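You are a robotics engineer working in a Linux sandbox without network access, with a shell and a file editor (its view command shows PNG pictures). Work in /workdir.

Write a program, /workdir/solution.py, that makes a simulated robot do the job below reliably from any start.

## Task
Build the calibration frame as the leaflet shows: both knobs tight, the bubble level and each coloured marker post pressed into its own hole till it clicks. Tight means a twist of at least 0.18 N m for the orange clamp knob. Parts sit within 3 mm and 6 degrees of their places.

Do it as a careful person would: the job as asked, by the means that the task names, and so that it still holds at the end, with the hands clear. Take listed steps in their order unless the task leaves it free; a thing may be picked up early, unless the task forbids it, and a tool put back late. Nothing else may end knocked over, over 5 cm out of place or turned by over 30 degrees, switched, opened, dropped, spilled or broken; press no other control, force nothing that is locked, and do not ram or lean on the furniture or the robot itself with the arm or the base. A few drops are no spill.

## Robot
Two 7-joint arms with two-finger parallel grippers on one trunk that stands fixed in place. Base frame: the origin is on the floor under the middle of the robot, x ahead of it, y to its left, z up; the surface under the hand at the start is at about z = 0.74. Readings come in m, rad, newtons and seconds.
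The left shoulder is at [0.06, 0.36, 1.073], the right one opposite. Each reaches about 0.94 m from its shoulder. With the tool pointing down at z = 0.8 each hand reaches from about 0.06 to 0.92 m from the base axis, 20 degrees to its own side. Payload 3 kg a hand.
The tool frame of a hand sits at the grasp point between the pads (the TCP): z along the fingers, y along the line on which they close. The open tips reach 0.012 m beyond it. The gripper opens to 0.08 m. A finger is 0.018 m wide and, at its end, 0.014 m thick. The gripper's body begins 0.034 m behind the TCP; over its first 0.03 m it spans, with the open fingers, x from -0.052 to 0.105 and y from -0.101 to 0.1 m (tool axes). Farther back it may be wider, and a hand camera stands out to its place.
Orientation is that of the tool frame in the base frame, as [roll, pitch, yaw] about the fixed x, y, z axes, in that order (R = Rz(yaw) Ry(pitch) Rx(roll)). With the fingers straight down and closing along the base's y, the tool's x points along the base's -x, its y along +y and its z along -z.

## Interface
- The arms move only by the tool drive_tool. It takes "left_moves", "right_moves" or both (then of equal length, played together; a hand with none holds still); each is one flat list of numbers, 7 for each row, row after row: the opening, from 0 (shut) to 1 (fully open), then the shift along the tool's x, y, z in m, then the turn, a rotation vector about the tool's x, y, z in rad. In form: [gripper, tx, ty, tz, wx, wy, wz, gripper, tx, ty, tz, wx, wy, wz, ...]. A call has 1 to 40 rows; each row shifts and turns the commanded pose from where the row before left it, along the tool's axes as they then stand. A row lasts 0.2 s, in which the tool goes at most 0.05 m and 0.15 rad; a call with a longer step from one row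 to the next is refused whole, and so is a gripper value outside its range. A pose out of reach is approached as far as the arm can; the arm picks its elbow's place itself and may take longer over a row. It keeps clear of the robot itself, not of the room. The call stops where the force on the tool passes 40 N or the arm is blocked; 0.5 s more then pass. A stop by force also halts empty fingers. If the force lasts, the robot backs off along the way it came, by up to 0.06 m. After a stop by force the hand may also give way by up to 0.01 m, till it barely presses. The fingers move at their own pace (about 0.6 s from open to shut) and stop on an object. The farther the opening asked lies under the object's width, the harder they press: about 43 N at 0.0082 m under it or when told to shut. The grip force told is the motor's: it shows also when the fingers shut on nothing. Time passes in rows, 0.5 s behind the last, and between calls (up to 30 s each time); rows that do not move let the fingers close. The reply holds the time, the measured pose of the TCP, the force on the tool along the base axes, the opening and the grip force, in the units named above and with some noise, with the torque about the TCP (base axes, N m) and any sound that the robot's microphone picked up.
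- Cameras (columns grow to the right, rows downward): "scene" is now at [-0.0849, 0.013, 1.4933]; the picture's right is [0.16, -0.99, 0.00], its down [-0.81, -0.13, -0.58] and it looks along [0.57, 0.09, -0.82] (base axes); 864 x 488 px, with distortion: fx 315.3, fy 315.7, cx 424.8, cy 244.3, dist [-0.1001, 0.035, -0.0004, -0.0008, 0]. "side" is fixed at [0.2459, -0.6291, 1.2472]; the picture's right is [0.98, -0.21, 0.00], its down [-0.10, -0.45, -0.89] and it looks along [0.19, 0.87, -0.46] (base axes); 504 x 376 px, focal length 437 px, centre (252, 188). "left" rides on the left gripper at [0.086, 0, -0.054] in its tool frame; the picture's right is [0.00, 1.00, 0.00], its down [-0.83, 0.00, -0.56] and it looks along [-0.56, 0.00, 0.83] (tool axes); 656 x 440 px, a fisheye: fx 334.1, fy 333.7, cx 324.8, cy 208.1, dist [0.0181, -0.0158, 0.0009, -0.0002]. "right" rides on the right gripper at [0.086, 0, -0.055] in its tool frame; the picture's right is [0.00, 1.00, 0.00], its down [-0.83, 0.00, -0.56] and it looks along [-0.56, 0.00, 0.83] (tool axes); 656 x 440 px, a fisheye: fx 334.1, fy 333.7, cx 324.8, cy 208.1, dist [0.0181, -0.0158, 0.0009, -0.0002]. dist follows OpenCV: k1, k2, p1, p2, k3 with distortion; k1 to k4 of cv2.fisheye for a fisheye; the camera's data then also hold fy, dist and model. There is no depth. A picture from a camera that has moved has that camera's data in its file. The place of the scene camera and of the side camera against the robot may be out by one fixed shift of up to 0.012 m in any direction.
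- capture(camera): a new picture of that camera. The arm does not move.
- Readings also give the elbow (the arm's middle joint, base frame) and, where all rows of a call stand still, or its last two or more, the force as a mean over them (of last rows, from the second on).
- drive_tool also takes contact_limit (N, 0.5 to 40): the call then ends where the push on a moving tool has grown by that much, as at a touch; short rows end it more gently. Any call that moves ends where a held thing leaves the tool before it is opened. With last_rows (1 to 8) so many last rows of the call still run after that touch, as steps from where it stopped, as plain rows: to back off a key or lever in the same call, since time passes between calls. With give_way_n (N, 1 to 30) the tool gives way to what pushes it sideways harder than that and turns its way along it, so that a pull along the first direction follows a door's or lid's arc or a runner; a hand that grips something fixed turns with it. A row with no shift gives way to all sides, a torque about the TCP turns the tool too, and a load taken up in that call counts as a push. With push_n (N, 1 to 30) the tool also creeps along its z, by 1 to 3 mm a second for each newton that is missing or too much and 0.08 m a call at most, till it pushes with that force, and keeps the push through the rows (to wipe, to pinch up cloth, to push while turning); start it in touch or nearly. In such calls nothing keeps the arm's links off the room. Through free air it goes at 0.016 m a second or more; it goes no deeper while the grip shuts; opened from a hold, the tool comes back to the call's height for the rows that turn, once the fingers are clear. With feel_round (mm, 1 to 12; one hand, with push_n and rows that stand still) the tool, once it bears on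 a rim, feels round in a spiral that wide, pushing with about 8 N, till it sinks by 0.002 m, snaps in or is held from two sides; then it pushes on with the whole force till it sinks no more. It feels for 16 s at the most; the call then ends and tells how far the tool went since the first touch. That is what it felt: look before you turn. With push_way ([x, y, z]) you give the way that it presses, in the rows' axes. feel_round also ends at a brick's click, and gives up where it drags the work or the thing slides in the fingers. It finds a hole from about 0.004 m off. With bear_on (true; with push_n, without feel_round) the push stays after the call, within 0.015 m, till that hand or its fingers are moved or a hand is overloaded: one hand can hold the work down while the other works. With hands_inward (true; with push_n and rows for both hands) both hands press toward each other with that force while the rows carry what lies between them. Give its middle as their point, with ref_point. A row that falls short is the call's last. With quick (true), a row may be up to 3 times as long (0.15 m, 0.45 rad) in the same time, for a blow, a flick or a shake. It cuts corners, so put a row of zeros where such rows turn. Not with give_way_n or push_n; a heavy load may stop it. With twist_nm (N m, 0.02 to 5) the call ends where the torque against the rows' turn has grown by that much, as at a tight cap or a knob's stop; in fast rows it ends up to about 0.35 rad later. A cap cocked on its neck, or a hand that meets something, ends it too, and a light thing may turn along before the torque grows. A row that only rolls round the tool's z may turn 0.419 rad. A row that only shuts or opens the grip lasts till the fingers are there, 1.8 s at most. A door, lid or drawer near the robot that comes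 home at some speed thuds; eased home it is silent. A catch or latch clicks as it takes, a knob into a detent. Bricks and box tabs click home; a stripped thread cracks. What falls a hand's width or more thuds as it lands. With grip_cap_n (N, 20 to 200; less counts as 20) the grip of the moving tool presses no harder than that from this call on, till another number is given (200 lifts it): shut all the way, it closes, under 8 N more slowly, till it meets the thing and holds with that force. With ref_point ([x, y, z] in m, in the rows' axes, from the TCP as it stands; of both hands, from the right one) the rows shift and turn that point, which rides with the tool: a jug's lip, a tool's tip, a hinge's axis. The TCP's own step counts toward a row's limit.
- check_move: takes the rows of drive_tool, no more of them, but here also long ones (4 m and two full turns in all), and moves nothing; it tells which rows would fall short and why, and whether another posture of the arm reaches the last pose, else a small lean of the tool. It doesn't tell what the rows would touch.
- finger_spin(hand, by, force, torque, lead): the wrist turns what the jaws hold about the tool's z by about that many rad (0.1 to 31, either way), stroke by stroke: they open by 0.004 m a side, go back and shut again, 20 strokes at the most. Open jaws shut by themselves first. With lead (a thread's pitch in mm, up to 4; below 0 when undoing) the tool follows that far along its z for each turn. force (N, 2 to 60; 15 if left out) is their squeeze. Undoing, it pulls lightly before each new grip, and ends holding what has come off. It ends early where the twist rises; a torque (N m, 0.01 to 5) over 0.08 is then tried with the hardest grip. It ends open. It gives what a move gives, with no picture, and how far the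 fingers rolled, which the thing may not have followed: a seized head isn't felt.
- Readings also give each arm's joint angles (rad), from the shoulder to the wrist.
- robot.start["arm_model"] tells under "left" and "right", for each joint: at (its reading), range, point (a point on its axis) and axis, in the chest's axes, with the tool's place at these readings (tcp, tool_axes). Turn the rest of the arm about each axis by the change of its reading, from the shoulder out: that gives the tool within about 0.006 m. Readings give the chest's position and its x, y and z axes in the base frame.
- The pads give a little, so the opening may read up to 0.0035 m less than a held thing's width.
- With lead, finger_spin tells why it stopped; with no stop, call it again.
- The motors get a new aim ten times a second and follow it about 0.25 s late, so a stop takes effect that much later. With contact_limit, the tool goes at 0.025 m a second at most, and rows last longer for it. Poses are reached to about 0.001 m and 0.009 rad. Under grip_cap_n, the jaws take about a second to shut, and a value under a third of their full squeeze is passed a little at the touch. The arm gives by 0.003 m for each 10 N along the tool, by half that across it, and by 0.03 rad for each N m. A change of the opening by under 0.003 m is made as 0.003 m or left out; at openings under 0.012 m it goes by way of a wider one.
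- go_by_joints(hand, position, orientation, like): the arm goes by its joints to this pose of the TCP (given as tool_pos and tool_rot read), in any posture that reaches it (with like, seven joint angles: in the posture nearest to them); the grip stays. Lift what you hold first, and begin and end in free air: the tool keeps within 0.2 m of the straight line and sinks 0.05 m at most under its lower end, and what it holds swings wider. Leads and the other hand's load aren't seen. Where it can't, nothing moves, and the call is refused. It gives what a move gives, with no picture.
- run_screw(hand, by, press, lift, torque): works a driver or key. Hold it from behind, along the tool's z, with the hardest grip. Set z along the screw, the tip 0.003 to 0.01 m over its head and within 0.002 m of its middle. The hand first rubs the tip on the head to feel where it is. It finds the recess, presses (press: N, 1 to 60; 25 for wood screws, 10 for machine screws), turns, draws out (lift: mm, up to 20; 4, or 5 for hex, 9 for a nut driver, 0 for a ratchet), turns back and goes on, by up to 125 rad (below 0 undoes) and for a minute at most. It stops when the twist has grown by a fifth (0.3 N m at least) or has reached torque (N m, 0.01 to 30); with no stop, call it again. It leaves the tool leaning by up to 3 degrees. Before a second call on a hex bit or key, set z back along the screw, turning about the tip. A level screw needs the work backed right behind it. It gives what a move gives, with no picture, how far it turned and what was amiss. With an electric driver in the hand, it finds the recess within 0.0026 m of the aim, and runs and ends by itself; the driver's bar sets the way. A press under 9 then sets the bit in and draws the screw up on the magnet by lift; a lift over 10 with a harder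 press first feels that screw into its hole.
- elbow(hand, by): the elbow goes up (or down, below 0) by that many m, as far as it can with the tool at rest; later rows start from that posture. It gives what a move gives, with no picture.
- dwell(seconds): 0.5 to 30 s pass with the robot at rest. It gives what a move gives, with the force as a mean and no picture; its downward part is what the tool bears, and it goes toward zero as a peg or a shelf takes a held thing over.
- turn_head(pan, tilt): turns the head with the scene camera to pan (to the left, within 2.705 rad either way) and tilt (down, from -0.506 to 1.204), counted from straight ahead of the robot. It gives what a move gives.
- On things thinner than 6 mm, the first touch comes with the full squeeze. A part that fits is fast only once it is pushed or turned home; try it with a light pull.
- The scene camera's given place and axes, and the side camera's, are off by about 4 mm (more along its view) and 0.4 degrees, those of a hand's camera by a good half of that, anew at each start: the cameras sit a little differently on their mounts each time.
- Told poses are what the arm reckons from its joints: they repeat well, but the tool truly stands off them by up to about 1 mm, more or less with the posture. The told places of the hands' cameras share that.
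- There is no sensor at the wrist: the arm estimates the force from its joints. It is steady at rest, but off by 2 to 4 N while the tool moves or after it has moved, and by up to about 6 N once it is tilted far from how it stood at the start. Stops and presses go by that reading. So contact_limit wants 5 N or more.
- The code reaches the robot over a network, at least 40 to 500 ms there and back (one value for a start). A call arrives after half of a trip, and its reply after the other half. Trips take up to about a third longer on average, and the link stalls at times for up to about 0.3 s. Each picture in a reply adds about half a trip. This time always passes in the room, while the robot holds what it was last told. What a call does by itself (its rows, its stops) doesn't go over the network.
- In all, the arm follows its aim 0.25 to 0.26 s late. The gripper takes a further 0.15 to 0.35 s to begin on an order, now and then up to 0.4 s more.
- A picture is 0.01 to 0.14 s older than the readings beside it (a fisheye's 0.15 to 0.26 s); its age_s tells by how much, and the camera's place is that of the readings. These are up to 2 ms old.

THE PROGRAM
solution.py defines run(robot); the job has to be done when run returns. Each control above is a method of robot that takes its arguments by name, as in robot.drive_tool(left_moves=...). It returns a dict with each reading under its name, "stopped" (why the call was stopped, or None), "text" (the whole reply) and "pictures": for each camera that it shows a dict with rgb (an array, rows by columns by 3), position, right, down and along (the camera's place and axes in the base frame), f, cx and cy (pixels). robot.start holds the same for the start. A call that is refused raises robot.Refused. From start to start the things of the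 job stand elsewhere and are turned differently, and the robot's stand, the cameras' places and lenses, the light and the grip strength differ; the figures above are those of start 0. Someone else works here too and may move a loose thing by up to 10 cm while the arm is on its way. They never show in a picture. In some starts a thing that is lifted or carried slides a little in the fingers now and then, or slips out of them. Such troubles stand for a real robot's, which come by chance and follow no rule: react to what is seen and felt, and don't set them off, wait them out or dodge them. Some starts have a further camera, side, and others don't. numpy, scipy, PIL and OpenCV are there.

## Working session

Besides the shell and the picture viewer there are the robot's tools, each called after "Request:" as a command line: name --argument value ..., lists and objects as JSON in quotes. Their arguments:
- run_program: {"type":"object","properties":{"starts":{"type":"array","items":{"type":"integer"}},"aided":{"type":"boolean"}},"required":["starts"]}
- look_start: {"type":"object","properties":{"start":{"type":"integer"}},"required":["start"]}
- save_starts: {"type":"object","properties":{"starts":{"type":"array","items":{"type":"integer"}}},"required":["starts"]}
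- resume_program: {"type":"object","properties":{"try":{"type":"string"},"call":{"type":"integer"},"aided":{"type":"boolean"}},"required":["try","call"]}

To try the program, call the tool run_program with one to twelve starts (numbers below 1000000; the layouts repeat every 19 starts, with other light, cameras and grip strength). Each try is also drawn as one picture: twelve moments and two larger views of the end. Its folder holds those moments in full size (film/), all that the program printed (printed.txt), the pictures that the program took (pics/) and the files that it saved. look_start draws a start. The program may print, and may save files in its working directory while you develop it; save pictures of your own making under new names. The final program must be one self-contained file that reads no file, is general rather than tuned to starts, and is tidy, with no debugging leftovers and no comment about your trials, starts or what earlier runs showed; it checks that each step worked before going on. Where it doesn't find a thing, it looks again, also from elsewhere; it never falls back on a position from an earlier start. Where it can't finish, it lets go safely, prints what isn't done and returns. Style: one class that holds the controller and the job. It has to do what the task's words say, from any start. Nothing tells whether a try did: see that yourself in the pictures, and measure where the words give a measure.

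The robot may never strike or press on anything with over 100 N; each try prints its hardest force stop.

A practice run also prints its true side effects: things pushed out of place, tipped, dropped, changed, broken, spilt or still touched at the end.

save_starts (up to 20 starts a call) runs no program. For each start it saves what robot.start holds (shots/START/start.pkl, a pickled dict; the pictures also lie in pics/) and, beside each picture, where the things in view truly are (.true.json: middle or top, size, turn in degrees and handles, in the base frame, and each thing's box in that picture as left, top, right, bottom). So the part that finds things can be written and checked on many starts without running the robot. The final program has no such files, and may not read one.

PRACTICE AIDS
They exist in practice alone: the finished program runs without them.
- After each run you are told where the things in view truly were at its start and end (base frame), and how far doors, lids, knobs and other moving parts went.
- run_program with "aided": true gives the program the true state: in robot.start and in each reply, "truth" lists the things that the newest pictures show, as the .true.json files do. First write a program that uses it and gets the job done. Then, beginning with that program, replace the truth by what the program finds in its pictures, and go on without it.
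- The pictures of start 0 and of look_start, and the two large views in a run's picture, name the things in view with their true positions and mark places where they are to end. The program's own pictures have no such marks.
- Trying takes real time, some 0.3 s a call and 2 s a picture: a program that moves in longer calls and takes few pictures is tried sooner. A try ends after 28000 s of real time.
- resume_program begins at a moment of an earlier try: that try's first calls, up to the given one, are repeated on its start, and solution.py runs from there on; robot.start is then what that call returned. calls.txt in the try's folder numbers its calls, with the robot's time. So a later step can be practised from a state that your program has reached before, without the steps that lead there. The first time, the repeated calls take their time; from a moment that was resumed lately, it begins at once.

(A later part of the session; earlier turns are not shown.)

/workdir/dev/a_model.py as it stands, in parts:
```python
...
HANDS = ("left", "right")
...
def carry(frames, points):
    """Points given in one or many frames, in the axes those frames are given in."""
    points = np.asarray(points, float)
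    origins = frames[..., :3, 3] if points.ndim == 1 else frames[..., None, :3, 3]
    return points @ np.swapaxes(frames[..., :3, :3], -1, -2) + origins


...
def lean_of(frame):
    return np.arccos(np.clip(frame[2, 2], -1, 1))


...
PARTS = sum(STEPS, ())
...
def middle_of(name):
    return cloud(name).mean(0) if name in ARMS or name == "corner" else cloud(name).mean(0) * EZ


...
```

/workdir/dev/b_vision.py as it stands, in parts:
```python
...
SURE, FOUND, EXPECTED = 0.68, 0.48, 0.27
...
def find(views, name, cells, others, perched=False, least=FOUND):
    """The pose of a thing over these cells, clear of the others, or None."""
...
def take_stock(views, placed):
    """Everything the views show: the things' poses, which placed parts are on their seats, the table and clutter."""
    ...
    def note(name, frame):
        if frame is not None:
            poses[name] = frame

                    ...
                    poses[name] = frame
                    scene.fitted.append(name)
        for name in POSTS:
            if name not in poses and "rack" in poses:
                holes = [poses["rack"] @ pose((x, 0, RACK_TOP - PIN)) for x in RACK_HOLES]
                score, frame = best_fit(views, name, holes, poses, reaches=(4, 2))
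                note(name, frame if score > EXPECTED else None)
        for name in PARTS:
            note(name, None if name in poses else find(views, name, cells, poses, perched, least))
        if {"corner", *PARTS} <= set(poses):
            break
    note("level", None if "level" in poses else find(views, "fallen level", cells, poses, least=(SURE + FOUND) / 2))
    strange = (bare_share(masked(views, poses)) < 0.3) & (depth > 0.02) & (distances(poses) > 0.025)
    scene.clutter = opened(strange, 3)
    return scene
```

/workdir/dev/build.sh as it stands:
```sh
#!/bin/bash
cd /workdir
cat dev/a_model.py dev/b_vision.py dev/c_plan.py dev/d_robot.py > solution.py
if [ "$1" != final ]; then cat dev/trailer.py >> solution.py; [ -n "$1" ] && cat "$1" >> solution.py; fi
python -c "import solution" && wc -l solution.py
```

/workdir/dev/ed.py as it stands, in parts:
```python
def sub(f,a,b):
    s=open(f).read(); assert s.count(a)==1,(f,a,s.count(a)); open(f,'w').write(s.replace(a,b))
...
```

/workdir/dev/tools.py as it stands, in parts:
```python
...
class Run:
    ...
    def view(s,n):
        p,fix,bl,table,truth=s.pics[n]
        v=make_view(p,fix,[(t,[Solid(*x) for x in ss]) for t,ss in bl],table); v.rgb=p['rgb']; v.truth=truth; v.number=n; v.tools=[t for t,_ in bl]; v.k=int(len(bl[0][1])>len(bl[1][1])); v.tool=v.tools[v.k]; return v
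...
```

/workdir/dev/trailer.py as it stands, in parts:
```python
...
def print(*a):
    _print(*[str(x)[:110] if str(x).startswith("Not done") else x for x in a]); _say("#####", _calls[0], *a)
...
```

```bash
cd /workdir; sed -n 1,320p dev/d_robot.py
```

```text
# ---------------------------------------------------------------- the controller and the job

HOVER = 0.05
STILL = np.zeros(6)
STROKE, FIRST_STROKES = STROKE_SPINS * SPINS[1], 8
LOOSE = WHEEL + 0.008
SETBACKS = 30
VIEWPOINTS = ((0.44, 0.40, 0.28, 0.0), (0.56, 0.25, 0.24, 0.0), (0.58, 0.32, 0.28, -1.5),
              (0.56, 0.05, 0.26, 1.1), (0.42, 0.02, 0.29, 0.0))


def glide(hand, start, goal, stride):
    """Tool poses from start to goal, as straight as the arm's reach allows, turning the way that the wrist can."""
    swing = posture(hand, goal)[2] - posture(hand, start)[2]
    lean, shift = turn_of(inverse(start) @ flat(0, 0, 0, -swing) @ goal), goal[:3, 3] - start[:3, 3]
    count = int(max(norm(shift) / stride, (abs(swing) + norm(lean)) / 0.12)) + 1
    path = np.array([pose(start[:3, 3] + t * shift, (flat(0, 0, 0, t * swing) @ start @ pose(turn=t * lean))[:3, :3])
                     for t in np.linspace(0, 1, count + 1)])
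    stretch, outward = posture(hand, path)[0], unit((path[:, :3, 3] - SHOULDERS[hand]) * (1, 1, 0))
    return moved(path, np.minimum(max(stretch[0], stretch[-1], 0.695) - stretch, 0)[:, None] * outward)


def entry_height(name):
    """How far above its seat a part first meets what it is fitted to."""
    if name in ARMS or name in KNOBS:
        return STUD_TOP - (PLATE if name in ARMS else BAR_TOP)
    return PIN if name in POSTS else SOCKET_TOP - PLATE


class FrameBuilder:
    """Moves the robot and does the job. A setback is raised as a RuntimeError and leads to a fresh look."""

    def __init__(self, robot):
        self.robot, self.reading = robot, robot.start
        self.openings = dict.fromkeys(HANDS, WIDEST)
        self.fixes, self.table_colours = {}, {}
        self.scene = self.load = None
        self.snapped = False
        self.placed, self.tight = set(), []
        self.surveys = 0

    # ------------------------------------------------------------ moving

    def tool(self, hand):
        axes = Rotation.from_euler("xyz", self.reading[f"{hand}_tool_rot"]).as_matrix()
        return pose(self.reading[f"{hand}_tool_pos"], axes)

    def height(self, hand):
        return self.reading[f"{hand}_tool_pos"][2]

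    def holds(self, hand, width):
        return max(width - 0.005, 0.0015) < self.reading[f"{hand}_opening"] < width + 0.0025

    def play(self, hand, rows, **options):
        """Plays rows of opening, shift and turn; tells whether they were stopped."""
        for first in range(0, len(rows), 40):
            moves = np.array(rows[first:first + 40]) / (WIDEST, 1, 1, 1, 1, 1, 1)
            self.reading = self.robot.drive_tool(**{f"{hand}_moves": moves.ravel().tolist()}, **options)
            self.snapped |= any(sound in str(self.reading.get("heard")) for sound in ("snap", "click"))
            load = self.load
            if load and (self.reading[f"{load.hand}_opening"] < max(min(load.grip.width, 0.012) - 0.005, 0.0015)
                         or load.hand == hand and "left the tool" in str(self.reading["stopped"])):
                self.load = None
                raise RuntimeError(f"the {load.name} slipped out of the fingers")
            if self.reading["stopped"]:
                return True
        return False

    def drive(self, hand, steps, **options):
        return self.play(hand, [(self.openings[hand], *step) for step in steps], **options)

    def jaws(self, hand, opening, **options):
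        self.openings[hand] = opening
        self.drive(hand, [STILL], **options)

    def nudge(self, hand, shift, stride=0.04, **options):
        """Shifts the commanded pose along the base's axes."""
        count = int(norm(shift) / stride) + 1
        return self.drive(hand, [(*(shift @ self.tool(hand)[:3, :3] / count), 0, 0, 0)] * count, **options)

    def fail(self, hand, tool, reason):
        """Notes a tool pose that did not work, so that the next plan takes another."""
        if self.scene:
            self.scene.failures.append((hand, tool))
        raise RuntimeError(reason)

    def follow(self, hand, path, **options):
        steps = [(*step[:3, 3], *turn_of(step)) for step in inverse(path[:-1]) @ path[1:]]
        if self.drive(hand, steps, **options):
            self.fail(hand, path[-1], f"the {hand} hand was stopped on its way")

    def move(self, hand, goal, stride=0.04, **options):
        if gap_between(self.tool(hand), goal) > 0.0005:
            self.follow(hand, glide(hand, self.tool(hand), goal, stride), **options)

    def creep(self, hand, goal):
        """Goes slowly among the things, and gives up at a touch."""
        self.move(hand, goal, 0.02, contact_limit=12)

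    def settle(self, hand, goal):
        """Goes to a pose close by and corrects what is left over."""
        for _ in range(3):
            self.creep(hand, goal)
        if gap_between(self.tool(hand), goal) > 0.004:
            self.fail(hand, goal, f"the {hand} hand falls short of its aim")

    def travel(self, hand, goal, opening=None, descend=True):
        """Goes to a pose over everything that lies between. A held part is lifted only where it has to be."""
        start, load, points = self.tool(hand), self.load, hand_cloud(max(self.openings[hand], opening or 0, 0.04))
        loaded = load and load.hand == hand
        if loaded:
            points = np.vstack([points, carry(load.frame, cloud(load.name, 0.01))])
        path = glide(hand, start, goal, 0.02)
        clear = path[:, 2, 3] + intrusion(relief(self.scene, [load and load.name])[1], path, points) + 0.01
        if loaded and norm(start[2, :3] - goal[2, :3]) < 0.1:
            rows_apart = np.abs(np.arange(len(path)) - np.arange(len(path))[:, None])
            heights = (clear - 0.015 * np.maximum(rows_apart - 2, 0)).max(1)
            path[:, 2, 3] = np.maximum(heights, np.minimum(path[:, 2, 3], start[2, 3]))
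        else:
            path = glide(hand, *(moved(end, max(clear.max() - end[2, 3], 0) * EZ) for end in (start, goal)), 0.04)
        self.move(hand, path[0], 0.02)
        self.openings[hand] = opening or self.openings[hand]
        self.follow(hand, path)
        if goal[2, 3] > path[-1, 2, 3]:
            self.move(hand, goal, 0.02)
        if descend:
            self.creep(hand, goal)
        if norm((self.tool(hand) - goal)[:2, 3]) > 0.02:
            self.fail(hand, goal, f"the {hand} hand got stuck on its way")

    def park(self, hand):
        if gap_between(self.tool(hand), PARKED[hand]) > 0.03:
            self.travel(hand, PARKED[hand], WIDEST)
            self.raise_elbow(hand)

    def raise_elbow(self, hand):
        with suppress(self.robot.Refused):
            self.reading = self.robot.elbow(hand=hand, by=0.15)

    def lower(self, hand, height, stride=0.002, up=EZ):
        """Feels its way down to a height; tells how far above it the tool has come to rest."""
        for _ in range(5):
            before = self.height(hand)
            if before - height < 0.0005:
                break
            self.nudge(hand, (height - before) * up / up[2], stride, contact_limit=6)
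            if before - self.height(hand) < 0.001:
                break
        return self.height(hand) - height

    def press(self, hand, most):
        """Presses down step by step until a snap is heard or the force is reached, then eases off."""
        resting, start, total = self.reading[f"{hand}_ft_force"][2], self.height(hand), 0.0
        while not self.snapped and total < 0.016 and self.reading[f"{hand}_ft_force"][2] - resting < most:
            total += 0.0015
            if self.nudge(hand, -0.0015 * EZ):
                return
        self.nudge(hand, (total - (start - self.height(hand))) * EZ, 0.004)

    # ------------------------------------------------------------ looking

    def look(self, hand, table=None):
        self.reading = self.robot.dwell(seconds=0.5)
        picture = self.robot.capture(camera=hand)["pictures"][hand]
        blockers = [(self.tool(seen), (PALM[:2] if seen == hand else PALM + CAMERA)
                     + finger_solids(self.reading[f"{seen}_opening"])) for seen in HANDS]
        return changed(make_view(picture, self.fixes.get(hand, SAME), blockers, table), tool=self.tool(hand))

    def survey(self):
        """Looks over the whole table with both hands, from other places each time."""
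        views, old = {hand: [] for hand in HANDS}, self.scene
        for hand in HANDS:
            self.move(hand, moved(self.tool(hand), max(1.1 - self.height(hand), 0) * EZ))
        for hand in HANDS:
            self.move(hand, PARKED[hand])
        for hand in HANDS:
            for x, y, height, yaw in VIEWPOINTS:
                x, yaw = x + (0, 0.05, -0.05)[self.surveys % 3], yaw + (0, 0.4, -0.4)[self.surveys % 3]
                self.move(hand, flat(x, SIDE[hand] * y, TABLE + height, SIDE[hand] * yaw) @ DOWN)
                views[hand].append(self.look(hand))
            self.move(hand, PARKED[hand])
            self.raise_elbow(hand)
            self.table_colours[hand] = np.median([view.table for view in views[hand]], 0)
        self.surveys += 1
        scene = take_stock(sum(views.values(), []), self.placed)
        landmarks = {name: frame for name, frame in scene.poses.items() if name not in (*LEAFLETS, *POSTS)}
        if not self.fixes and len(landmarks) > 2:
            self.fixes = {hand: calibrate(views[hand], landmarks) for hand in HANDS}
            scene = take_stock(sum(views.values(), []), self.placed)
        self.scene = changed(scene, failures=old.failures if old else [], site=None)
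        self.tight = [knob for knob in self.tight if knob in scene.fitted]
        self.update({})

    def update(self, poses):
        """Takes new poses over; what is fitted keeps to its seat."""
        self.scene.poses.update(poses)
        for name in self.scene.fitted:
            if name not in ARMS:
                self.scene.poses[name] = self.scene.poses[base_of(name)] @ seat_of(name)

    def locate(self, hand, name):
        """Finds a loose part where it is expected or nearby, if need be from higher up."""
        expected, others = self.scene.poses[name], without(self.scene.poses, name)
        near = CELLS[(norm(CELLS - carry(expected, middle_of(name))) < 0.22) & (self.scene.depth.ravel() > 0)]
        shape = "fallen level" if name == "level" and not is_upright(expected) else name
        for rise in (0, 0.13):
            self.move(hand, moved(self.tool(hand), rise * EZ))
            views = [self.look(hand)]
            score, frame = best_fit(views, shape, [expected], others)
            if score < 0.58:
                elsewhere = best_fit(views, shape, search(masked(views, others), shape, near), others)
                score, frame = elsewhere if elsewhere[0] > score + 0.1 else (score, frame)
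            if score > (EXPECTED if gap_between(frame, expected) < 0.004 else FOUND):
                return self.update({name: frame})
        raise RuntimeError(f"the {name} is not where it was")

    def track(self, view, names):
        """Refines where these parts of the frame are, moving them as one."""
        parts = {name: self.scene.poses[name] for name in names}
        best = (0, None)
        for shift in (0 * EZ, *0.006 * spokes(6)):
            if best[0] < 0.6:
                start = {name: moved(frame, shift) for name, frame in parts.items()}
                score, poses = fit([view], start, self.scene.poses, trust=0.3)
                best = max(best, (score - 15 * norm(shift), poses), key=lambda entry: entry[0])
        if best[0] < 0.37:
            raise RuntimeError("the frame is not where it was")
        self.update(best[1])

    def measure_load(self, views, play=None):
        """Finds the held part in the fingers; tells how far it has moved there, or None if it doesn't show."""
        load, tool = self.load, self.tool(self.load.hand)
        score, frame = find_held(views, load.name, tool, tool @ load.frame, play_of(load.name, tool, play))
        if score < 0.18:
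            return None
        self.update({load.name: frame})
        load.frame, before = inverse(tool) @ frame, load.frame
        return gap_between(load.frame, before)

    # ------------------------------------------------------------ taking and putting down

    def close_on(self, hand, tool, grip):
        """Comes down to a grip's tool pose along the pads' faces and shuts the jaws."""
        up = unit(EZ - tool[2, 1] * tool[:3, 1])
        self.settle(hand, moved(tool, HOVER * up))
        if self.lower(hand, tool[2, 3], 0.005, up) > 0.002:
            self.fail(hand, tool, f"the {hand} fingers met something on their way down")
        self.creep(hand, moved(tool, (self.height(hand) - tool[2, 3]) * EZ))
        self.jaws(hand, 0)
        if not self.holds(hand, grip.width):
            self.fail(hand, tool, f"the {hand} jaws did not shut on the part as planned")

    def take(self, name, plan):
        """Picks a part up for the hand that will place it. False if it has been moved and needs a new plan."""
        if not self.load:
            hand, expected = plan.picker, self.scene.poses[name] @ plan.pick
            self.park(OTHER[hand])
            self.travel(hand, moved(expected, HOVER * EZ), plan.grip.opening)
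            self.locate(hand, name)
            tool = self.scene.poses[name] @ plan.pick
            if gap_between(tool, expected) > 0.006:
                return False
            self.close_on(hand, tool, plan.grip)
            self.load = SimpleNamespace(name=name, hand=hand, grip=plan.grip, frame=inverse(plan.pick))
            self.nudge(hand, 0.015 * EZ, 0.005)
        if plan.placer != self.load.hand:
            self.hand_over()
        self.load.frame = self.load.frame @ flat(0, 0, 0, yaw_of(inverse(plan.place @ self.load.frame)))
        return True

    def present(self, taker, hold, opening):
        """Holds a post out to the other hand until it shows as planned; gives that hand's tool pose on it."""
        load, giver = self.load, self.load.hand
        for _ in range(3):
            meeting = plan_meeting(self.scene, load.name, {giver: inverse(load.frame), taker: hold})
            self.travel(giver, meeting @ inverse(load.frame))
            self.travel(taker, meeting @ hold @ pose(-0.12 * EZ), opening)
            self.settle(taker, meeting @ hold @ pose(-HOVER * EZ))
            views = [self.look(hand, self.table_colours[hand]) for hand in HANDS]
            change = self.measure_load(views, (0.001, 0.002, 0.12))
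            if change is None:
                break
            if change < 0.014:
                return self.tool(giver) @ load.frame @ hold
            self.move(taker, self.tool(taker) @ pose(-0.09 * EZ), 0.02)
            self.park(taker)
        raise RuntimeError(f"the {load.name} is not held as it should be")

    def hand_over(self):
        """Passes a post on: one hand has it by the collar, the other from the ball's end."""
        load, giver = self.load, self.load.hand
        taker, grip = OTHER[giver], grips_of(load.name, not load.grip.upright)[0]
        hold = grip.tools[len(grip.tools) // 2]
        if load.grip.upright:
            load.frame = inverse(load.grip.tools[len(SPINS) // 2])
        try:
            tool = self.present(taker, hold, grip.opening)
            self.settle(taker, tool @ pose(-HOVER * EZ))
            self.settle(taker, tool)
            self.jaws(taker, 0)
            if not self.holds(taker, grip.width):
                self.fail(taker, tool, f"the {taker} hand missed the {load.name}")
            self.load = SimpleNamespace(name=load.name, hand=taker, grip=grip, frame=inverse(hold))
            self.jaws(giver, load.grip.opening)
        finally:
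            free = OTHER[self.load.hand] if self.load else taker
            if gap_between(self.tool(free), PARKED[free]) > 0.03:
                self.jaws(free, max(self.openings[free], grip.opening))
                self.move(free, self.tool(free) @ pose(-0.12 * EZ), 0.02)
        self.park(giver)

    def let_go(self, hand, opening):
        self.load = None
        self.jaws(hand, opening)
        self.nudge(hand, HOVER * EZ, 0.015)

    def put_down(self, spot, plan):
        """Sets the held part down on the table and looks where it has come to lie."""
```

```bash
cd /workdir; sed -n 321,620p dev/d_robot.py; cat dev/t28.py; cat dev/ed.py
```

```text
        load, tool = self.load, spot @ plan.place
        sag = max(TABLE - carry(tool @ load.frame, cloud(load.name))[:, 2].min(), 0)
        self.travel(load.hand, moved(tool, (sag + 0.018) * EZ))
        self.settle(load.hand, moved(tool, (sag + 0.018) * EZ))
        if self.lower(load.hand, tool[2, 3] - 0.0003) > sag + 0.012:
            self.fail(load.hand, tool, f"something lies where the {load.name} was to go")
        self.update({load.name: spot})
        self.let_go(load.hand, load.grip.opening)
        if load.name == "level" and lean_of(spot) > 0.1:
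            return self.survey()
        return self.locate(load.hand, load.name)

    def picks(self, name):
        load = self.load
        return [(0, load.hand, load.grip, None)] if load else list(picks_of(self.scene, name))

    def set_aside(self, name):
        """Lays a part on a free place. If it can't be taken, it is first drawn out into the open."""
        if name == "level" and not self.load and not is_upright(self.scene.poses[name]):
            plan, spot = plan_righting(self.scene)
        else:
            plan, spot = plan_aside(self.scene, name, self.picks(name), SHAPES[name].rests[0])
        if np.isfinite(plan.cost):
            return self.take(name, plan) and self.put_down(spot, plan)
        if self.load:
            raise RuntimeError(f"there is no room to lay the {name} down")
        return self.drag(name)

    def lay_anywhere(self):
        """The last resort for a held part: lowers it onto a free place, the way it is held, and lets go."""
        load = self.load
        rest = min([SAME, *SHAPES[load.name].rests], key=lambda rest: (rest @ inverse(load.frame))[2, 2])
        plan, spot = plan_aside(self.scene, load.name, self.picks(load.name), rest)
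        if np.isfinite(plan.cost):
            self.park(OTHER[load.hand])
            self.travel(load.hand, moved(spot @ plan.place, HOVER * EZ))
        self.lower(load.hand, TABLE + 0.013, 0.005)
        self.let_go(load.hand, load.grip.opening)

    def drag(self, name):
        cost, hand, tool, shift = plan_drag(self.scene, name)
        if np.isinf(cost):
            raise RuntimeError(f"neither hand can move the {name}")
        expected = self.scene.poses[name]
        self.park(OTHER[hand])
        self.travel(hand, moved(tool, HOVER * EZ), WHEEL + PLAY)
        self.locate(hand, name)
        if norm(carry(self.scene.poses[name] - expected, middle_of(name))) < 0.004:
            self.jaws(hand, 0)
            self.lower(hand, tool[2, 3] - 0.004, 0.005)
            self.nudge(hand, shift, 0.004, push_n=6)
            self.let_go(hand, 0)
            self.jaws(hand, WHEEL + PLAY)
            self.update({name: moved(expected, shift)})
            self.locate(hand, name)

    def hindrance(self, name):
        """The loose part to lay elsewhere when this one can't be fitted: a neighbour that is to blame, or itself."""
        for part in PARTS:
            if part not in (name, *self.scene.fitted):
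                if np.isfinite(plan_fit(changed(self.scene, poses=without(self.scene.poses, part)), name).cost):
                    return part
        return name

    # ------------------------------------------------------------ fitting

    def seat(self, name):
        return self.scene.poses[base_of(name)] @ seat_of(name)

    def aim(self, name, rise=0.0):
        """The tool pose that puts the held part so far above its seat."""
        return moved(self.seat(name) @ inverse(self.load.frame), rise * EZ)

    def bases(self, name):
        return [base_of(name)] if name in POSTS else ["corner"] + [arm for arm in ARMS if arm in self.scene.fitted]

    def sink_by_feel(self, name, hand):
        """Lowers an arm, a knob or the level, feeling round wherever it bears on a rim."""
        floor, slack = (0.004, 0.0035) if name in KNOBS else (0.0, 0.004)
        self.settle(hand, self.aim(name, entry_height(name) + 0.004))
        for _ in range(4):
            if self.lower(hand, self.aim(name, floor - 0.001)[2, 3]) < slack + 0.001:
                return
            self.drive(hand, [STILL] * 10, push_n=12 if name in ARMS else 8, feel_round=5 if name in ARMS else 4,
                       push_way=(-self.tool(hand)[2, :3]).tolist())
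        self.fail(hand, self.aim(name), f"the {name} does not go down onto its seat")

    def sink_by_sight(self, name, hand, view):
        """Brings a post's pin into its hole along the line of sight, on which the picture can't tell its distance."""
        load, eye = self.load, carry(inverse(view.tool), view.eye[:3, 3])
        for attempt in range(10):
            sight = self.aim(name)[:3, :3] @ unit(load.frame[:3, 3] - eye)
            self.settle(hand, moved(self.aim(name, PIN), -0.008 * sight))
            view = self.look(hand)
            score, frame = held_fit([view], name, view.tool @ load.frame, play_of(name, view.tool), carry(view.tool, PAD))
            if score > 0.12:
                load.frame = inverse(view.tool) @ frame
                self.update({name: frame})
            self.track(view, self.bases(name))
            offset = 0.0004 * np.sqrt(attempt) * spokes(13)[5 * attempt % 13]
            self.settle(hand, moved(self.aim(name, PIN), offset - 0.007 * sight))
            self.nudge(hand, 0.009 * sight, 0.001, contact_limit=6)
            above = self.lower(hand, self.aim(name)[2, 3])
            if above < 0.0045 or self.snapped:
                return
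            load.frame = moved(load.frame, (PIN - above) / sight[2] * sight @ self.tool(hand)[:3, :3])
            self.nudge(hand, 0.005 * EZ)
        self.fail(hand, self.aim(name), f"the {name} does not find its hole")

    def fit_held(self, name):
        """Fits the held part, lets go of it and checks it by sight."""
        hand, grip, entry = self.load.hand, self.load.grip, entry_height(name)
        if name in ARMS:
            outside = unit(self.seat(name)[:3, 0] - self.scene.poses["corner"][:3, :2].sum(1))
            self.travel(hand, moved(self.aim(name, entry + 0.03), 0.045 * outside), descend=False)
        else:
            self.travel(hand, self.aim(name, entry + 0.018))
        view = self.look(hand)
        if (self.measure_load([view]) or 0) > 0.02 and name not in POSTS:
            return self.set_aside(name)
        self.track(view, self.bases(name))
        self.creep(hand, moved(self.aim(name), (self.height(hand) - self.aim(name)[2, 3]) * EZ))
        self.snapped = False
        if name in POSTS:
            self.sink_by_sight(name, hand, view)
        else:
            self.sink_by_feel(name, hand)
        self.update({name: self.seat(name)})
        self.scene.fitted.append(name)
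        self.placed.add(name)
        self.load = None
        if name in KNOBS:
            self.nudge(hand, -0.0005 * EZ)
            self.strokes(hand, FIRST_STROKES)
        elif name not in ARMS:
            self.press(hand, 24)
        self.let_go(hand, grip.opening)
        if (name in POSTS or name == "level") and not self.snapped:
            self.press_from_above(name, hand)
        self.confirm(name, hand)

    def press_from_above(self, name, hand):
        """Presses a part that has not clicked yet with the shut fingertips."""
        top = carry(self.seat(name), cloud(name)[:, 2].max() * EZ)
        tool = moved(self.tool(hand), top - carry(self.tool(hand), 0.012 * EZ))
        self.jaws(hand, 0)
        self.settle(hand, moved(tool, 0.008 * EZ))
        self.lower(hand, tool[2, 3])
        self.press(hand, 30)
        self.nudge(hand, 0.03 * EZ, 0.015)
        self.jaws(hand, 0.05)

    def confirm(self, name, hand):
        view = self.look(hand)
        self.track(view, self.bases(name))
        score, frame = seated_fit([view], name, self.seat(name), self.scene.poses)
        if score < EXPECTED:
            raise RuntimeError(f"the {name} does not show on its seat")
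        self.update({name: frame})

    # ------------------------------------------------------------ the knobs

    def strokes(self, hand, count, lean=0.0):
        """Grips a knob, leans on it by so much, turns it, lets go and turns back, so many times."""
        step, push = np.array([0, 0, PITCH / (2 * np.pi), 0, 0, 1]) * STROKE / 3, np.array([0, 0, lean, 0, 0, 0])
        forth = [(0, *STILL), (0, *push)] + [(0, *step)] * 3
        back = [(0, *-push), (LOOSE, *STILL)] + [(LOOSE, *-step)] * 3
        start = self.tool(hand)
        stopped = self.play(hand, (forth + back) * (count - 1) + forth + back[:1], grip_cap_n=34)
        if not (stopped or self.holds(hand, WHEEL)):
            raise RuntimeError("the jaws lost the knob")
        self.jaws(hand, LOOSE, grip_cap_n=200)
        self.move(hand, start)

    def resists(self, hand, tool):
        """Turns a knob slowly by one stroke; tells whether it stood against that with more than the tight twist."""
        self.jaws(hand, 0)
        stopped = self.drive(hand, [(0, 0, 0, 0, 0, STROKE / 8)] * 8, twist_nm=1.25 * TIGHT)
        self.jaws(hand, LOOSE)
        self.move(hand, tool)
        self.settle(hand, tool)
        return stopped

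    def screw_down(self, hand, knob, tool):
        """Runs a knob down its thread, leaning on it so that the corner stays square, until it is tight."""
        self.strokes(hand, int(2 * np.pi * THREAD / PITCH / STROKE) - FIRST_STROKES - 3)
        stops = 0
        for _ in range(8):
            self.settle(hand, tool)
            self.strokes(hand, 5, 0.0035)
            stops += self.resists(hand, tool)
            if stops == 3:
                return
        raise RuntimeError(f"the {knob} does not get tight")

    def tighten(self):
        """One hand holds the frame by its long arm while the other screws both knobs tight."""
        cost, holder, hold, tools = plan_tightening(self.scene)
        if np.isinf(cost):
            raise RuntimeError("the hands can't hold the frame and turn the knobs where it stands")
        turner, grip = OTHER[holder], grips_of("first knob")[0]
        self.park(turner)
        self.travel(holder, moved(self.scene.poses["long arm"] @ hold, HOVER * EZ), grip.opening)
        self.track(self.look(holder), self.bases("level"))
        self.close_on(holder, self.scene.poses["long arm"] @ hold, grips_of("long arm")[0])
        for knob in [knob for knob in KNOBS if knob not in self.tight]:
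            self.travel(turner, moved(self.seat(knob) @ tools[knob], HOVER * EZ), grip.opening)
            self.track(self.look(turner), self.bases(knob))
            tool = moved(self.seat(knob) @ tools[knob], 0.0015 * EZ)
            self.close_on(turner, tool, grip)
            self.screw_down(turner, knob, tool)
            self.tight.append(knob)
            self.let_go(turner, grip.opening)
            self.confirm(knob, turner)
        self.park(turner)
        self.let_go(holder, grip.opening)

    # ------------------------------------------------------------ the job

    def open_points(self):
        fitted = self.scene.fitted if self.scene else []
        return ([f"the {name} is not fitted" for name in PARTS if name not in fitted]
                + [f"the {knob} is not tight" for knob in KNOBS if knob not in self.tight])

    def advance(self):
        """Does the next thing that the leaflet's order and the state of the table call for."""
        scene = self.scene
        for name in ("corner", *PARTS):
            if name not in scene.poses:
                raise RuntimeError(f"the {name} is not to be seen")
        corner = scene.poses["corner"]
        if scene.site is None:
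            scene.site = corner if scene.fitted else plan_site(scene)[1]
            if scene.site is None:
                raise RuntimeError("there is no room to build the frame")
        if not is_upright(scene.poses["level"]):
            return self.set_aside("level")
        for name in PARTS:
            if name not in scene.fitted and in_the_way(scene, name, scene.site, 0.011):
                return self.set_aside(name)
        if not scene.fitted and (gap_between(corner, scene.site) > ON_SITE or corner[2, 2] < 0.998):
            plan = plan_carry(scene, "corner", picks_of(scene, "corner"), scene.site)
            if np.isinf(plan.cost):
                raise RuntimeError("neither hand can bring the corner piece to its place")
            return self.take("corner", plan) and self.put_down(scene.site, plan)
        if set(KNOBS) <= set(scene.fitted) and len(self.tight) < len(KNOBS):
            return self.tighten()
        name = next(name for name in PARTS if name not in scene.fitted)
        plan = plan_fit(scene, name)
        if np.isinf(plan.cost):
            return self.set_aside(self.hindrance(name))
        return self.take(name, plan) and self.fit_held(name)

    def free_hands(self):
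        """Lets go of the work, lays a held part down and takes both hands up."""
        for hand in HANDS:
            if not (self.load and self.load.hand == hand):
                self.jaws(hand, max(self.openings[hand], min(self.reading[f"{hand}_opening"] + PLAY, WIDEST), 0.033))
            if self.height(hand) < TABLE + 0.12:
                self.nudge(hand, 0.04 * EZ, 0.01)
        if self.load:
            self.park(OTHER[self.load.hand])
            with suppress(RuntimeError):
                self.set_aside(self.load.name)
        if self.load:
            self.lay_anywhere()

    def run(self):
        surveyed, setbacks = False, 0
        for _ in range(120):
            try:
                if not surveyed:
                    if self.scene:
                        self.free_hands()
                    self.survey()
                    if not self.open_points():
                        return
                    surveyed = True
                self.advance()
                surveyed = bool(self.open_points())
            except (RuntimeError, self.robot.Refused) as setback:
                print(f"Setback: {setback}.")
                surveyed, setbacks = False, setbacks + 1
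                if setbacks > SETBACKS:
                    break
        self.give_up()

    def give_up(self):
        """Sets down whatever is still held, clears the hands and says what is left to do."""
        with suppress(RuntimeError, self.robot.Refused):
            self.free_hands()
            for hand in HANDS:
                self.park(hand)
        print("Not done: " + "; ".join(self.open_points() or ["the last check"]) + ".")


def run(robot):
    FrameBuilder(robot).run()
# offline survey: TAG firstpic(neg = from the end) nplaced ...
exec(open('/workdir/dev/tools.py').read())
import time
args=sys.argv[1:]; ims=[]
_bf=best_fit; sc_={}
def best_fit(v,name,st,o,**k):
    s,f=_bf(v,name,st,o,**k); sc_.setdefault(name,[]).append(round(float(s),2)); return s,f
for tag,n,m in zip(args[::3],args[1::3],args[2::3]):
    r=Run(tag); n=int(n)%len(r.pics); vs=[r.view(k) for k in range(n,n+10)]; sc_.clear()
    if n==0:
        for v in vs: v.eye=v.eye@r.fixes[HANDS[v.k]]
    t=time.time(); sc=take_stock(vs,set(PARTS[:int(m)])); print(tag,sc.fitted,'missing',[p for p in ('corner','rack',*PARTS) if p not in sc.poses],'%.0fs'%(time.time()-t))
    print('   ',{k[:7]:v for k,v in sc_.items()})
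    truth={(t['name'],tuple(t['centre'])):t for v in vs for t in v.truth or []}
    for name,T in sc.poses.items():
        if truth and (name in PARTS or name=="corner"):
            lo,hi=cloud(name).min(0),cloud(name).max(0); c=carry(T,(lo+hi)/2)
            t=min(truth.values(),key=lambda t:norm(np.array(t['centre'])-c)); e=1000*(c-t['centre']); tilt=np.degrees(np.arccos(T[2,2]))
            dy=np.degrees(wrap(yaw_of(T)-np.radians(t['yaw'])))*(name in ARMS)
            if norm(e)>4 or abs(tilt-t['tilt'])>2 or (4<tilt<84) or abs(dy)>3: print('     ',name,t['name'],e.round(1),round(tilt,1),t['tilt'],round(dy))
    ims+=[cv2.resize(draw(v,list(sc.poses.items()),1.5),None,fx=0.66,fy=0.66,interpolation=cv2.INTER_AREA) for v in (vs[1],vs[3])]
sheet(ims,2,'v')
print('level',show(sc.poses['level']) if 'level' in sc.poses else None)
def sub(f,a,b):
    s=open(f).read(); assert s.count(a)==1,(f,a,s.count(a)); open(f,'w').write(s.replace(a,b))
A,B,C,D=['/workdir/dev/'+x for x in ('a_model.py','b_vision.py','c_plan.py','d_robot.py')]
```

```bash
cd /workdir; ls runs | tail -15; cut -c1-190 runs/043_start102/log.txt | head -90
```

```text
037_start26
037_start27
038_start27
039_start21
040_start22
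041_start100
041_start101
041_start102
041_start103
041_start104
041_start105
041_start106
041_start107
042_start102
043_start102
2 916s survey()
   level <[514.3, -101.4, 759.6] y180 t0> -0.9999999878248598
39 984s set_aside(level)
39 984s  take(level,plan(35.8 right right w0.026))
      fit p10 fallen 0.67 [-0.9, -0.8, -0.0] [0.0, 0.0, -0.0]
47    lower(right,0.7573,0.0050,[-0.0, -0.0001, 1.0]) -> 0.0004  z=17.7 F=[-5.7, 0.2, 0.4] o=40.0 g=0.1
49   close_on(right,<[507.7, -101.6, 757.3] y-6 t45>,.) -> None  z=17.6 F=[-4.9, 0.0, 0.1] o=24.8 g=30.0
50 1034s  put_down(<[472.7, -85.9, 759.0] y57 t70>,plan(35.8 right right w0.026))
57   lower(right,0.7630) -> -0.0000  z=23.0 F=[-1.5, 0.3, 0.7] o=24.8 g=29.7
59 1052s   survey()
   level <[469.0, -93.8, 751.9] y127 t89> -0.013660483484219332
96 1123s set_aside(level)
96 1123s  take(level,plan(9.3 right right w0.026))
      fit p21 fallen 0.47 [-0.7, 1.9, -0.0] [0.0, -0.0, -3.4]
      fit p21 fallen 0.27 [2.6, 2.4, 0.0] [0.0, 0.0, 0.0]
      fit p21 fallen 0.38 [0.7, -0.8, -0.0] [-0.0, -0.0, -0.0]
      fit p21 fallen 0.17 [3.8, -3.7, -0.0] [0.0, 0.0, -0.0]
      fit p21 fallen 0.21 [-1.5, 0.7, -0.0] [-0.0, 0.0, 0.0]
      fit p21 fallen 0.34 [-2.2, 2.4, -0.0] [0.0, 0.0, -1.0]
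      fit p21 fallen 0.23 [-2.6, -2.4, -0.0] [0.0, 0.0, -0.2]
      fit p21 fallen 0.32 [-2.2, 3.0, -0.0] [0.0, 0.0, -1.3]
      fit p21 fallen 0.29 [-2.1, -2.0, -0.0] [-0.0, 0.0, -1.5]
      fit p21 fallen 0.24 [-1.6, -2.1, -0.0] [0.0, -0.0, 0.7]
      fit p21 fallen 0.54 [1.2, -2.3, -0.0] [0.0, -0.0, 6.6]
      fit p21 fallen 0.26 [-0.9, -3.4, -0.0] [-0.0, 0.0, 0.8]
      fit p21 fallen 0.33 [2.0, 2.8, 0.0] [-0.0, 0.0, -2.0]
      fit p21 fallen 0.26 [-0.2, -0.8, -0.0] [0.0, 0.0, -0.1]
      fit p21 fallen 0.27 [-1.4, -2.7, -0.0] [-0.0, -0.0, 0.8]
      fit p21 fallen 0.27 [4.1, -2.1, 0.0] [0.0, 0.0, 2.8]
      fit p22 fallen 0.41 [2.1, 1.9, -0.0] [0.0, -0.0, -1.3]
      fit p22 fallen 0.54 [4.3, 0.2, -0.0] [0.0, -0.0, -0.0]
      fit p22 fallen 0.54 [8.0, -0.9, -0.0] [0.0, -0.0, -0.0]
      fit p22 fallen 0.54 [5.3, 3.5, -0.0] [0.0, -0.0, -0.0]
      fit p22 fallen 0.43 [-1.4, 3.5, -0.0] [0.0, 0.0, 0.0]
      fit p22 fallen 0.48 [0.9, 4.0, -0.0] [0.0, 0.0, 0.0]
      fit p22 fallen 0.25 [-5.0, -1.4, -0.0] [-0.0, 0.0, 0.8]
      fit p22 fallen 0.28 [5.1, -0.9, 0.0] [0.0, -0.0, 0.4]
      fit p22 fallen 0.35 [-2.5, 4.0, -0.0] [-0.0, 0.0, -0.2]
      fit p22 fallen 0.43 [-7.3, -7.0, -0.0] [0.0, -0.0, 6.2]
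      fit p22 fallen 0.43 [5.2, 1.4, -0.0] [0.0, -0.0, 4.8]
      fit p22 fallen 0.41 [5.2, 1.0, -0.0] [0.0, -0.0, 5.0]
      fit p22 fallen 0.41 [-7.4, -0.7, -0.0] [0.0, -0.0, 5.9]
      fit p22 fallen 0.07 [3.2, 5.1, 0.0] [0.0, -0.0, -0.2]
      fit p22 fallen 0.40 [6.1, 2.1, 0.0] [0.0, -0.0, -4.4]
      fit p22 fallen 0.32 [-1.1, -7.2, -0.0] [0.0, -0.0, -0.8]
   level <[476.7, -82.9, 760.0] y180 t0> -0.9999999998863104
103 1157s set_aside(level)
103 1157s  take(level,plan(35.6 right right w0.026))
      fit p23 fallen 0.53 [0.6, -1.3, 0.0] [-0.0, -0.0, -0.0]
      fit p23 fallen 0.53 [-0.1, 0.4, 0.0] [-0.0, -0.0, -0.0]
      fit p23 fallen 0.52 [0.9, 2.3, 0.0] [-0.0, -0.0, -0.0]
      fit p23 fallen 0.27 [-4.0, -2.0, -0.0] [-0.0, -0.0, -0.6]
      fit p23 fallen 0.30 [-0.3, 0.7, -0.0] [0.0, -0.0, 1.4]
      fit p23 fallen 0.27 [-3.8, 3.0, 0.0] [-0.0, -0.0, -0.9]
      fit p23 fallen 0.27 [-1.1, 1.5, 0.0] [0.0, -0.0, 1.8]
      fit p23 fallen 0.55 [-5.7, -2.6, 0.0] [0.0, -0.0, 9.2]
      fit p23 fallen 0.28 [2.0, -2.3, -0.0] [0.0, -0.0, 0.4]
      fit p23 fallen 0.55 [1.8, 3.4, 0.0] [-0.0, 0.0, 9.2]
      fit p23 fallen 0.55 [-0.7, 3.9, 0.0] [-0.0, 0.0, 9.1]
      fit p23 fallen 0.40 [-2.7, -7.2, -0.0] [-0.0, 0.0, -13.4]
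      fit p23 fallen 0.53 [-0.5, 2.6, 0.0] [-0.0, 0.0, -17.5]
      fit p23 fallen 0.52 [1.0, 2.6, 0.0] [-0.0, 0.0, -17.5]
      fit p23 fallen 0.27 [-2.9, -2.2, -0.0] [-0.0, -0.0, 0.1]
      fit p23 fallen 0.32 [-0.7, 1.7, -0.0] [0.0, -0.0, -0.4]
111    lower(right,0.7574,0.0050,[-0.0, 0.0, 1.0]) -> 0.0001  z=17.5 F=[-2.9, -0.8, 2.4] o=39.6 g=0.0
##### 113 Setback: the right jaws did not shut on the part as planned.
113 1173s free_hands()
116 1179s survey()
   level <[465.5, -83.7, 754.6] y29 t88> 0.033296377921504194
153 1247s set_aside(level)
153 1247s  take(level,plan(7.9 left left w0.026))
      fit p34 fallen 0.85 [2.8, -4.8, -0.1] [-0.0, 0.0, 11.3]
   level <[469.3, -90.1, 754.5] y40 t88> 0.03317535570959267
157 1280s set_aside(level)
157 1280s  drag(level)
      fit p35 fallen 0.65 [-1.9, -1.5, -0.0] [0.0, -0.0, -0.4]
168   lower(right,0.7769,0.0050) -> 0.0009  z=37.8 F=[-2.4, -1.7, 5.7] o=0.0 g=17.5
      fit p36 fallen 0.01 [0.0, 0.0, 0.0] [-0.0, -0.0, 0.0]
      fit p36 fallen 0.31 [5.0, -2.9, 0.0] [-0.0, 0.0, 0.0]
      fit p36 fallen 0.34 [-2.9, 1.6, -0.0] [0.0, 0.0, -0.0]
      fit p36 fallen 0.43 [4.8, 2.3, 0.0] [0.0, 0.0, 0.0]
      fit p36 fallen 0.42 [-0.5, 2.5, -0.0] [0.0, 0.0, 0.0]
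      fit p36 fallen 0.25 [-4.3, 0.0, -0.0] [0.0, 0.0, -0.3]
      fit p36 fallen 0.31 [-0.3, -1.5, -0.0] [-0.0, 0.0, 1.8]
      fit p36 fallen 0.26 [-2.8, -3.7, -0.0] [-0.0, 0.0, 0.6]
      fit p36 fallen 0.26 [1.3, -1.1, -0.0] [0.0, -0.0, 0.9]
      fit p36 fallen 0.27 [-0.3, 0.7, 0.0] [0.0, -0.0, -0.2]
      fit p36 fallen 0.62 [-1.5, 5.3, -0.0] [0.0, -0.0, 4.3]
      fit p36 fallen 0.37 [3.4, -1.7, -0.0] [0.0, -0.0, 1.6]
      fit p36 fallen 0.27 [-1.2, 1.9, -0.0] [-0.0, 0.0, -0.7]
```

```bash
cd /workdir; python - <<'E'
exec(open('dev/ed.py').read())
sub(B,'''            note(name, None if name in poses else find(views, name, cells, poses, perched, least))
        if {"corner", *PARTS} <= set(poses):
            break
    note("level", None if "level" in poses else find(views, "fallen level", cells, poses, least=(SURE + FOUND) / 2))
''','''            note(name, None if name in poses else find(views, name, cells, poses, perched, least))
        if "level" not in poses and least == FOUND:
            note("level", find(views, "fallen level", cells, poses, least=(SURE + FOUND) / 2))
        if {"corner", *PARTS} <= set(poses):
            break
''')
E
dev/build.sh; (python dev/t28.py 043_start102 11 4 043_start102 24 4 043_start102 0 4 2>&1 | cut -c1-260) ; 
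```

```text
1986 solution.py
043_start102 ['long arm', 'short arm', 'first knob', 'second knob'] missing [] 23s
    {'leaflet': [0.87], 'other l': [0.48], 'rack': [0.85], 'corner': [0.78, 0.28, 0.23, 0.78, 0.04], 'long ar': [0.76, 0.01, 0.08, 0.76, 0.76], 'short a': [0.65, 0.01, 0.26, 0.65, 0.65], 'first k': [0.97], 'second ': [0.96], 'green p': [0.0, 0.88], 'red pos': 
043_start102 ['long arm', 'short arm', 'first knob', 'second knob'] missing [] 26s
    {'leaflet': [0.8], 'other l': [0.37], 'rack': [0.9], 'corner': [0.84, 0.36, 0.21, 0.84, 0.11, 0.04, 0.84], 'long ar': [0.74, 0.0, 0.08, 0.74, 0.74, 0.74], 'short a': [0.68, 0.01, 0.24, 0.68, 0.68, 0.68], 'first k': [0.97], 'second ': [0.98], 'green p': [0.
043_start102 ['long arm', 'short arm', 'first knob', 'second knob'] missing [] 27s
    {'leaflet': [0.86], 'other l': [0.41], 'rack': [0.9], 'corner': [0.79, 0.26, 0.37, 0.79, 0.1, 0.78], 'long ar': [0.76, 0.19, 0.3, 0.76, 0.76, 0.76], 'short a': [0.73, 0.05, 0.0, 0.73, 0.73, 0.73], 'first k': [0.95], 'second ': [0.97], 'green p': [0.0, 0.88
level [ 514.25 -101.44  759.63   -0.   -179.99    0.01]
```

```bash
cd /workdir; cut -c1-190 runs/043_start102/log.txt | grep -v "fit p" | sed -n 28,90p; cat dev/tools.py
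```

```text
174 1310s set_aside(level)
174 1310s  take(level,plan(34.8 left left w0.026))
185    lower(left,0.7574,0.0050,[0.0, -0.0, 1.0]) -> -0.0008  z=16.6 F=[-1.3, 1.8, -1.6] o=40.0 g=0.1
187   close_on(left,<[474.9, -96.8, 757.4] y35 t45>,.) -> None  z=16.7 F=[-1.2, 1.5, -1.3] o=24.8 g=30.2
188 1337s  put_down(<[470.2, -78.1, 753.0] y-9 t90>,plan(34.8 left left w0.026))
196   lower(left,0.7571) -> -0.0002  z=16.9 F=[-0.7, 0.2, -2.1] o=24.8 g=30.1
198 1351s   survey()
   level <[470.0, -79.5, 753.0] y-2 t90> 5.56204702454158e-06
234 1421s set_aside(level)
234 1421s  take(level,plan(8.6 right right w0.026))
243    lower(right,0.7565,0.0050,[-0.0, -0.0, 1.0]) -> -0.0004  z=16.1 F=[-1.0, -0.3, -1.0] o=40.0 g=0.0
245   close_on(right,<[480.4, -82.4, 756.5] y-10 t15>,.) -> None  z=15.9 F=[-0.7, -0.5, -0.7] o=24.8 g=29.1
246 1469s  put_down(<[475.0, 181.0, 746.6] y-12 t30>,plan(8.6 right right w0.026))
253   lower(right,0.7584) -> 0.0021  z=20.5 F=[-3.1, -1.1, 4.5] o=24.5 g=30.3
255 1484s   survey()
   level <[474.3, 182.6, 740.0] y0 t0> 0.9999999997397717
292 1556s take(level,plan(1.5 left left w0.026))
301   lower(left,0.7656,0.0050,[-0.0, -0.0, 1.0]) -> -0.0005  z=25.1 F=[-0.1, 2.4, -0.1] o=40.0 g=0.1
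303  close_on(left,<[474.8, 181.8, 765.6] y105 t0>,.) -> None  z=25.2 F=[0.0, 2.4, 0.1] o=24.8 g=29.9
304 1595s fit_held(level)
      held p60 level 0.47 [0.1, 1.0, -1.3] [0.0, -0.8, 0.0]
308  measure_load(.) -> 0.0022 
314  lower(left,0.7772) -> 0.0033  z=40.5 F=[-0.5, 3.0, 0.9] o=24.8 g=30.2
   ! 320 ['heard: snap']
321  press(left,24) -> None  z=39.3 F=[-1.4, 3.3, 1.2] o=24.8 g=30.1
323 1618s  confirm(level,left)
import glob,pickle,sys
src=''.join(open('/workdir/dev/'+f).read() for f in sorted(__import__('os').listdir('/workdir/dev')) if f[1]=='_' and f[0] in 'abcd' and f.endswith('.py'))
exec(src)
np.set_printoptions(precision=4,suppress=True,linewidth=200)
def mount_of(start,h):
    p=start['pictures'][h]; told=pose(p['position'],np.stack([p[k] for k in ('right','down','along')],1))
    return inverse(pose(start[h+'_tool_pos'],Rotation.from_euler('xyz',start[h+'_tool_rot']).as_matrix()))@told
def lv(f,mount,fix=np.eye(4)):
    r=pickle.load(open(f,'rb')); h,p=list(r['pictures'].items())[0]
    v=make_view(p,fix,[(eye_of(p)@inverse(mount),PALM[:2]+finger_solids(r['last'][h+'_opening']))]); v.rgb=p['rgb']; v.truth=r.get('truth'); return v
def gam(im,g=0.6): return (255*(im/255.)**g).astype('uint8')
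def sheet(ims,n,f):
    ims=list(ims)
    while len(ims)%n: ims.append(ims[0]*0)
    cv2.imwrite('/workdir/pics/'+f+'.png',np.vstack([np.hstack(ims[i:i+n]) for i in range(0,len(ims),n)])[:,:,::-1])
def draw(v,items,k=2,blockers=[]):
    im=cv2.resize(gam(v.rgb),None,fx=k,fy=k,interpolation=cv2.INTER_CUBIC)
    for name,T in items:
        e=find_edges(v,name,T,2,[(t,SHAPES[n].solids) for n,t in items if n!=name]+blockers)
        for u,w in zip(project(v,e[:,:3]),e[:,7]):
            cv2.circle(im,tuple(int(round(x)) for x in (u+0.5)*k-0.5),1,(255,0,255) if w>0.15 else (0,255,255),-1)
    return np.ascontiguousarray(im[::-1,::-1])
def show(T): return np.round(np.r_[T[:3,3]*1000,np.degrees(turn_of(T))],2)
def survey_of(n,fix=None):
    st,out=pickle.load(open(glob.glob('/workdir/runs/019_start%d/survey.pkl'%n)[0],'rb')); vs=[]; truth={}
    for h,p,last,t in out:
        v=make_view(p,np.eye(4) if fix is None else fix[h],[(eye_of(p)@inverse(mount_of(st,h)),PALM[:2]+finger_solids(last[h+'_opening']))]); v.rgb=p['rgb']; v.side=h; vs.append(v)
        for x in t: truth[x['name'],tuple(x['centre'])]=x
    return vs,list(truth.values())
def true_poses(truth):
    out={}; k=0
    for t in truth:
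        n,c,a=t['name'],np.array(t['centre']),np.radians(t['yaw'])
        base=flat(c[0],c[1],TABLE,a)
        if 'corner' in n: out['corner']=base@pose((-0.0305,-0.0305,0))
        elif 'frame arm' in n: out[n.split()[0]+' arm']=base@pose((-(ARMS[n.split()[0]+' arm'][0]+BAR_START)/2,0,0))
        elif 'knob' in n and k<2: out[list(KNOBS)[k]]=base; k+=1
        elif 'level' in n: out['level']=base
        elif 'post' in n:
            m=n.split()[0]+' post'
            out[m]=flat(c[0],c[1],c[2]-POSTS[m][2]/2) if t['tilt']<20 else flat(c[0],c[1],TABLE,a+np.pi)@pose((-POSTS[m][2]/2,0,0))@SHAPES[m].rests[0]
        elif 'calibration' in n: out['leaflet']=flat(c[0],c[1],TABLE,a+np.pi/2)@pose((-0.0965,0,0))@SHAPES['leaflet'].rests[0]
    if 'blue post' in out: out['rack']=flat(out['blue post'][0,3]-0.048,out['blue post'][1,3],TABLE)
    return out
class Run:
    def __init__(s,tag):
        s.dir=glob.glob('/workdir/runs/%s'%tag)[0]
        s.pics,s.events,s.scene,s.fixes,s.tables=pickle.load(open(s.dir+'/data.pkl','rb'))
    def view(s,n):
        p,fix,bl,table,truth=s.pics[n]
        v=make_view(p,fix,[(t,[Solid(*x) for x in ss]) for t,ss in bl],table); v.rgb=p['rgb']; v.truth=truth; v.number=n; v.tools=[t for t,_ in bl]; v.k=int(len(bl[0][1])>len(bl[1][1])); v.tool=v.tools[v.k]; return v
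    def fits(s,n): return [e for e in s.events if n in e[0]]
    def best(s,n):
        out={}
        for e in s.fits(n):
            for name,T in e[5][1].items():
                if name not in out or e[5][0]>out[name][0]: out[name]=(e[5][0],T)
        return out
    def im(s,n,k=1.5,crop=None):
        v=s.view(n); im=draw(v,[(a,b[1]) for a,b in s.best(n).items()],k)
        cv2.putText(im,'p%d'%n,(10,30),0,1,(255,255,255),2)
        return im
    def refix(s,fixes):
        for n in range(len(s.pics)):
            k=int(len(s.pics[n][2][0][1])>len(s.pics[n][2][1][1])); p=list(s.pics[n]); p[1]=fixes[HANDS[k]]; s.pics[n]=tuple(p)
```

```bash
cd /workdir; cat > dev/t41.py <<'E'
exec(open('/workdir/dev/tools.py').read())
args=sys.argv[1:]
_bf=best_fit; sc_={}
def best_fit(v,name,st,o,**k):
    s,f=_bf(v,name,st,o,**k); sc_.setdefault(name,[]).append(round(float(s),2)); return s,f
for tag,n,m in zip(args[::3],args[1::3],args[2::3]):
    r=Run(tag); n=int(n)%len(r.pics); vs=[r.view(k) for k in range(n,n+10)]; sc_.clear()
    if n==0:
        for v in vs: v.eye=v.eye@r.fixes[HANDS[v.k]]
    sc=take_stock(vs,set(PARTS[:int(m)])); T=sc.poses.get('level')
    print(tag,n,{k:v for k,v in sc_.items() if 'level' in k}, None if T is None else (np.round(carry(T,middle_of('level'))*1000,1), round(np.degrees(lean_of(T))), round(np.degrees(np.arctan2(T[1,2],T[0,2])))))
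E
(python dev/t41.py 043_start102 11 4 043_start102 24 4 2>&1 | cut -c1-260) & (python dev/t41.py 043_start102 38 4 037_start17 75 4 2>&1 | cut -c1-260); wait; grep -n "survey\|held p\|fit p" runs/043_start102/log.txt | awk '{print $1,$2,$3,$4}' | uniq -f2 | head -40
```

```text
043_start102 11 {'level': [0.09, 0.09], 'fallen level': [0.91]} (array([475.8, -85. , 752.9]), 90, 39)
043_start102 24 {'level': [0.07, 0.07], 'fallen level': [0.95]} (array([475.9, -84.2, 752.9]), 90, 39)
043_start102 38 {'level': [0.05, 0.05], 'fallen level': [0.94]} (array([479.8, -81.6, 753. ]), 90, -12)
037_start17 75 {'level': [0.25, 0.16, 0.91], 'fallen level': [0.49]} (array([ 575.6, -118.2,  769.5]), 27, 74)
1:2 916s survey() 
5: fit p10 fallen
10:59 1052s survey() 
14: fit p21 fallen
30: fit p22 fallen
49: fit p23 fallen
68:116 1179s survey() 
72: fit p34 fallen
76: fit p35 fallen
78: fit p36 fallen
97: fit p37 fallen
117:198 1351s survey() 
121: fit p48 fallen
126:255 1484s survey() 
129: fit p59 level
133: held p60 level
135: fit p60 corner+long
140: fit p61 corner+long
141: fit p61 level
```

```bash
cd /workdir; (python dev/t28.py 036_start18 38 1 2>&1 | grep -v "^    {" | cut -c1-260) & (python dev/t28.py 036_start26 24 0 2>&1 | grep -v "^    {"| cut -c1-260); wait
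```

```text
036_start18 ['long arm'] missing [] 43s
      short arm short frame arm [ 0.3 -0.3  0.2] 19.3 20 0
level [ 495.73 -270.06  739.85    0.     -0.     -0.  ]
036_start26 [] missing [] 50s
      long arm long frame arm [-2.9  0.8 -1.8] 0.2 14 0
      short arm short frame arm [-0.4 -0.2 -1. ] 12.0 12 0
level [ 436.03 -257.78  739.94   -0.      0.     -0.  ]
```

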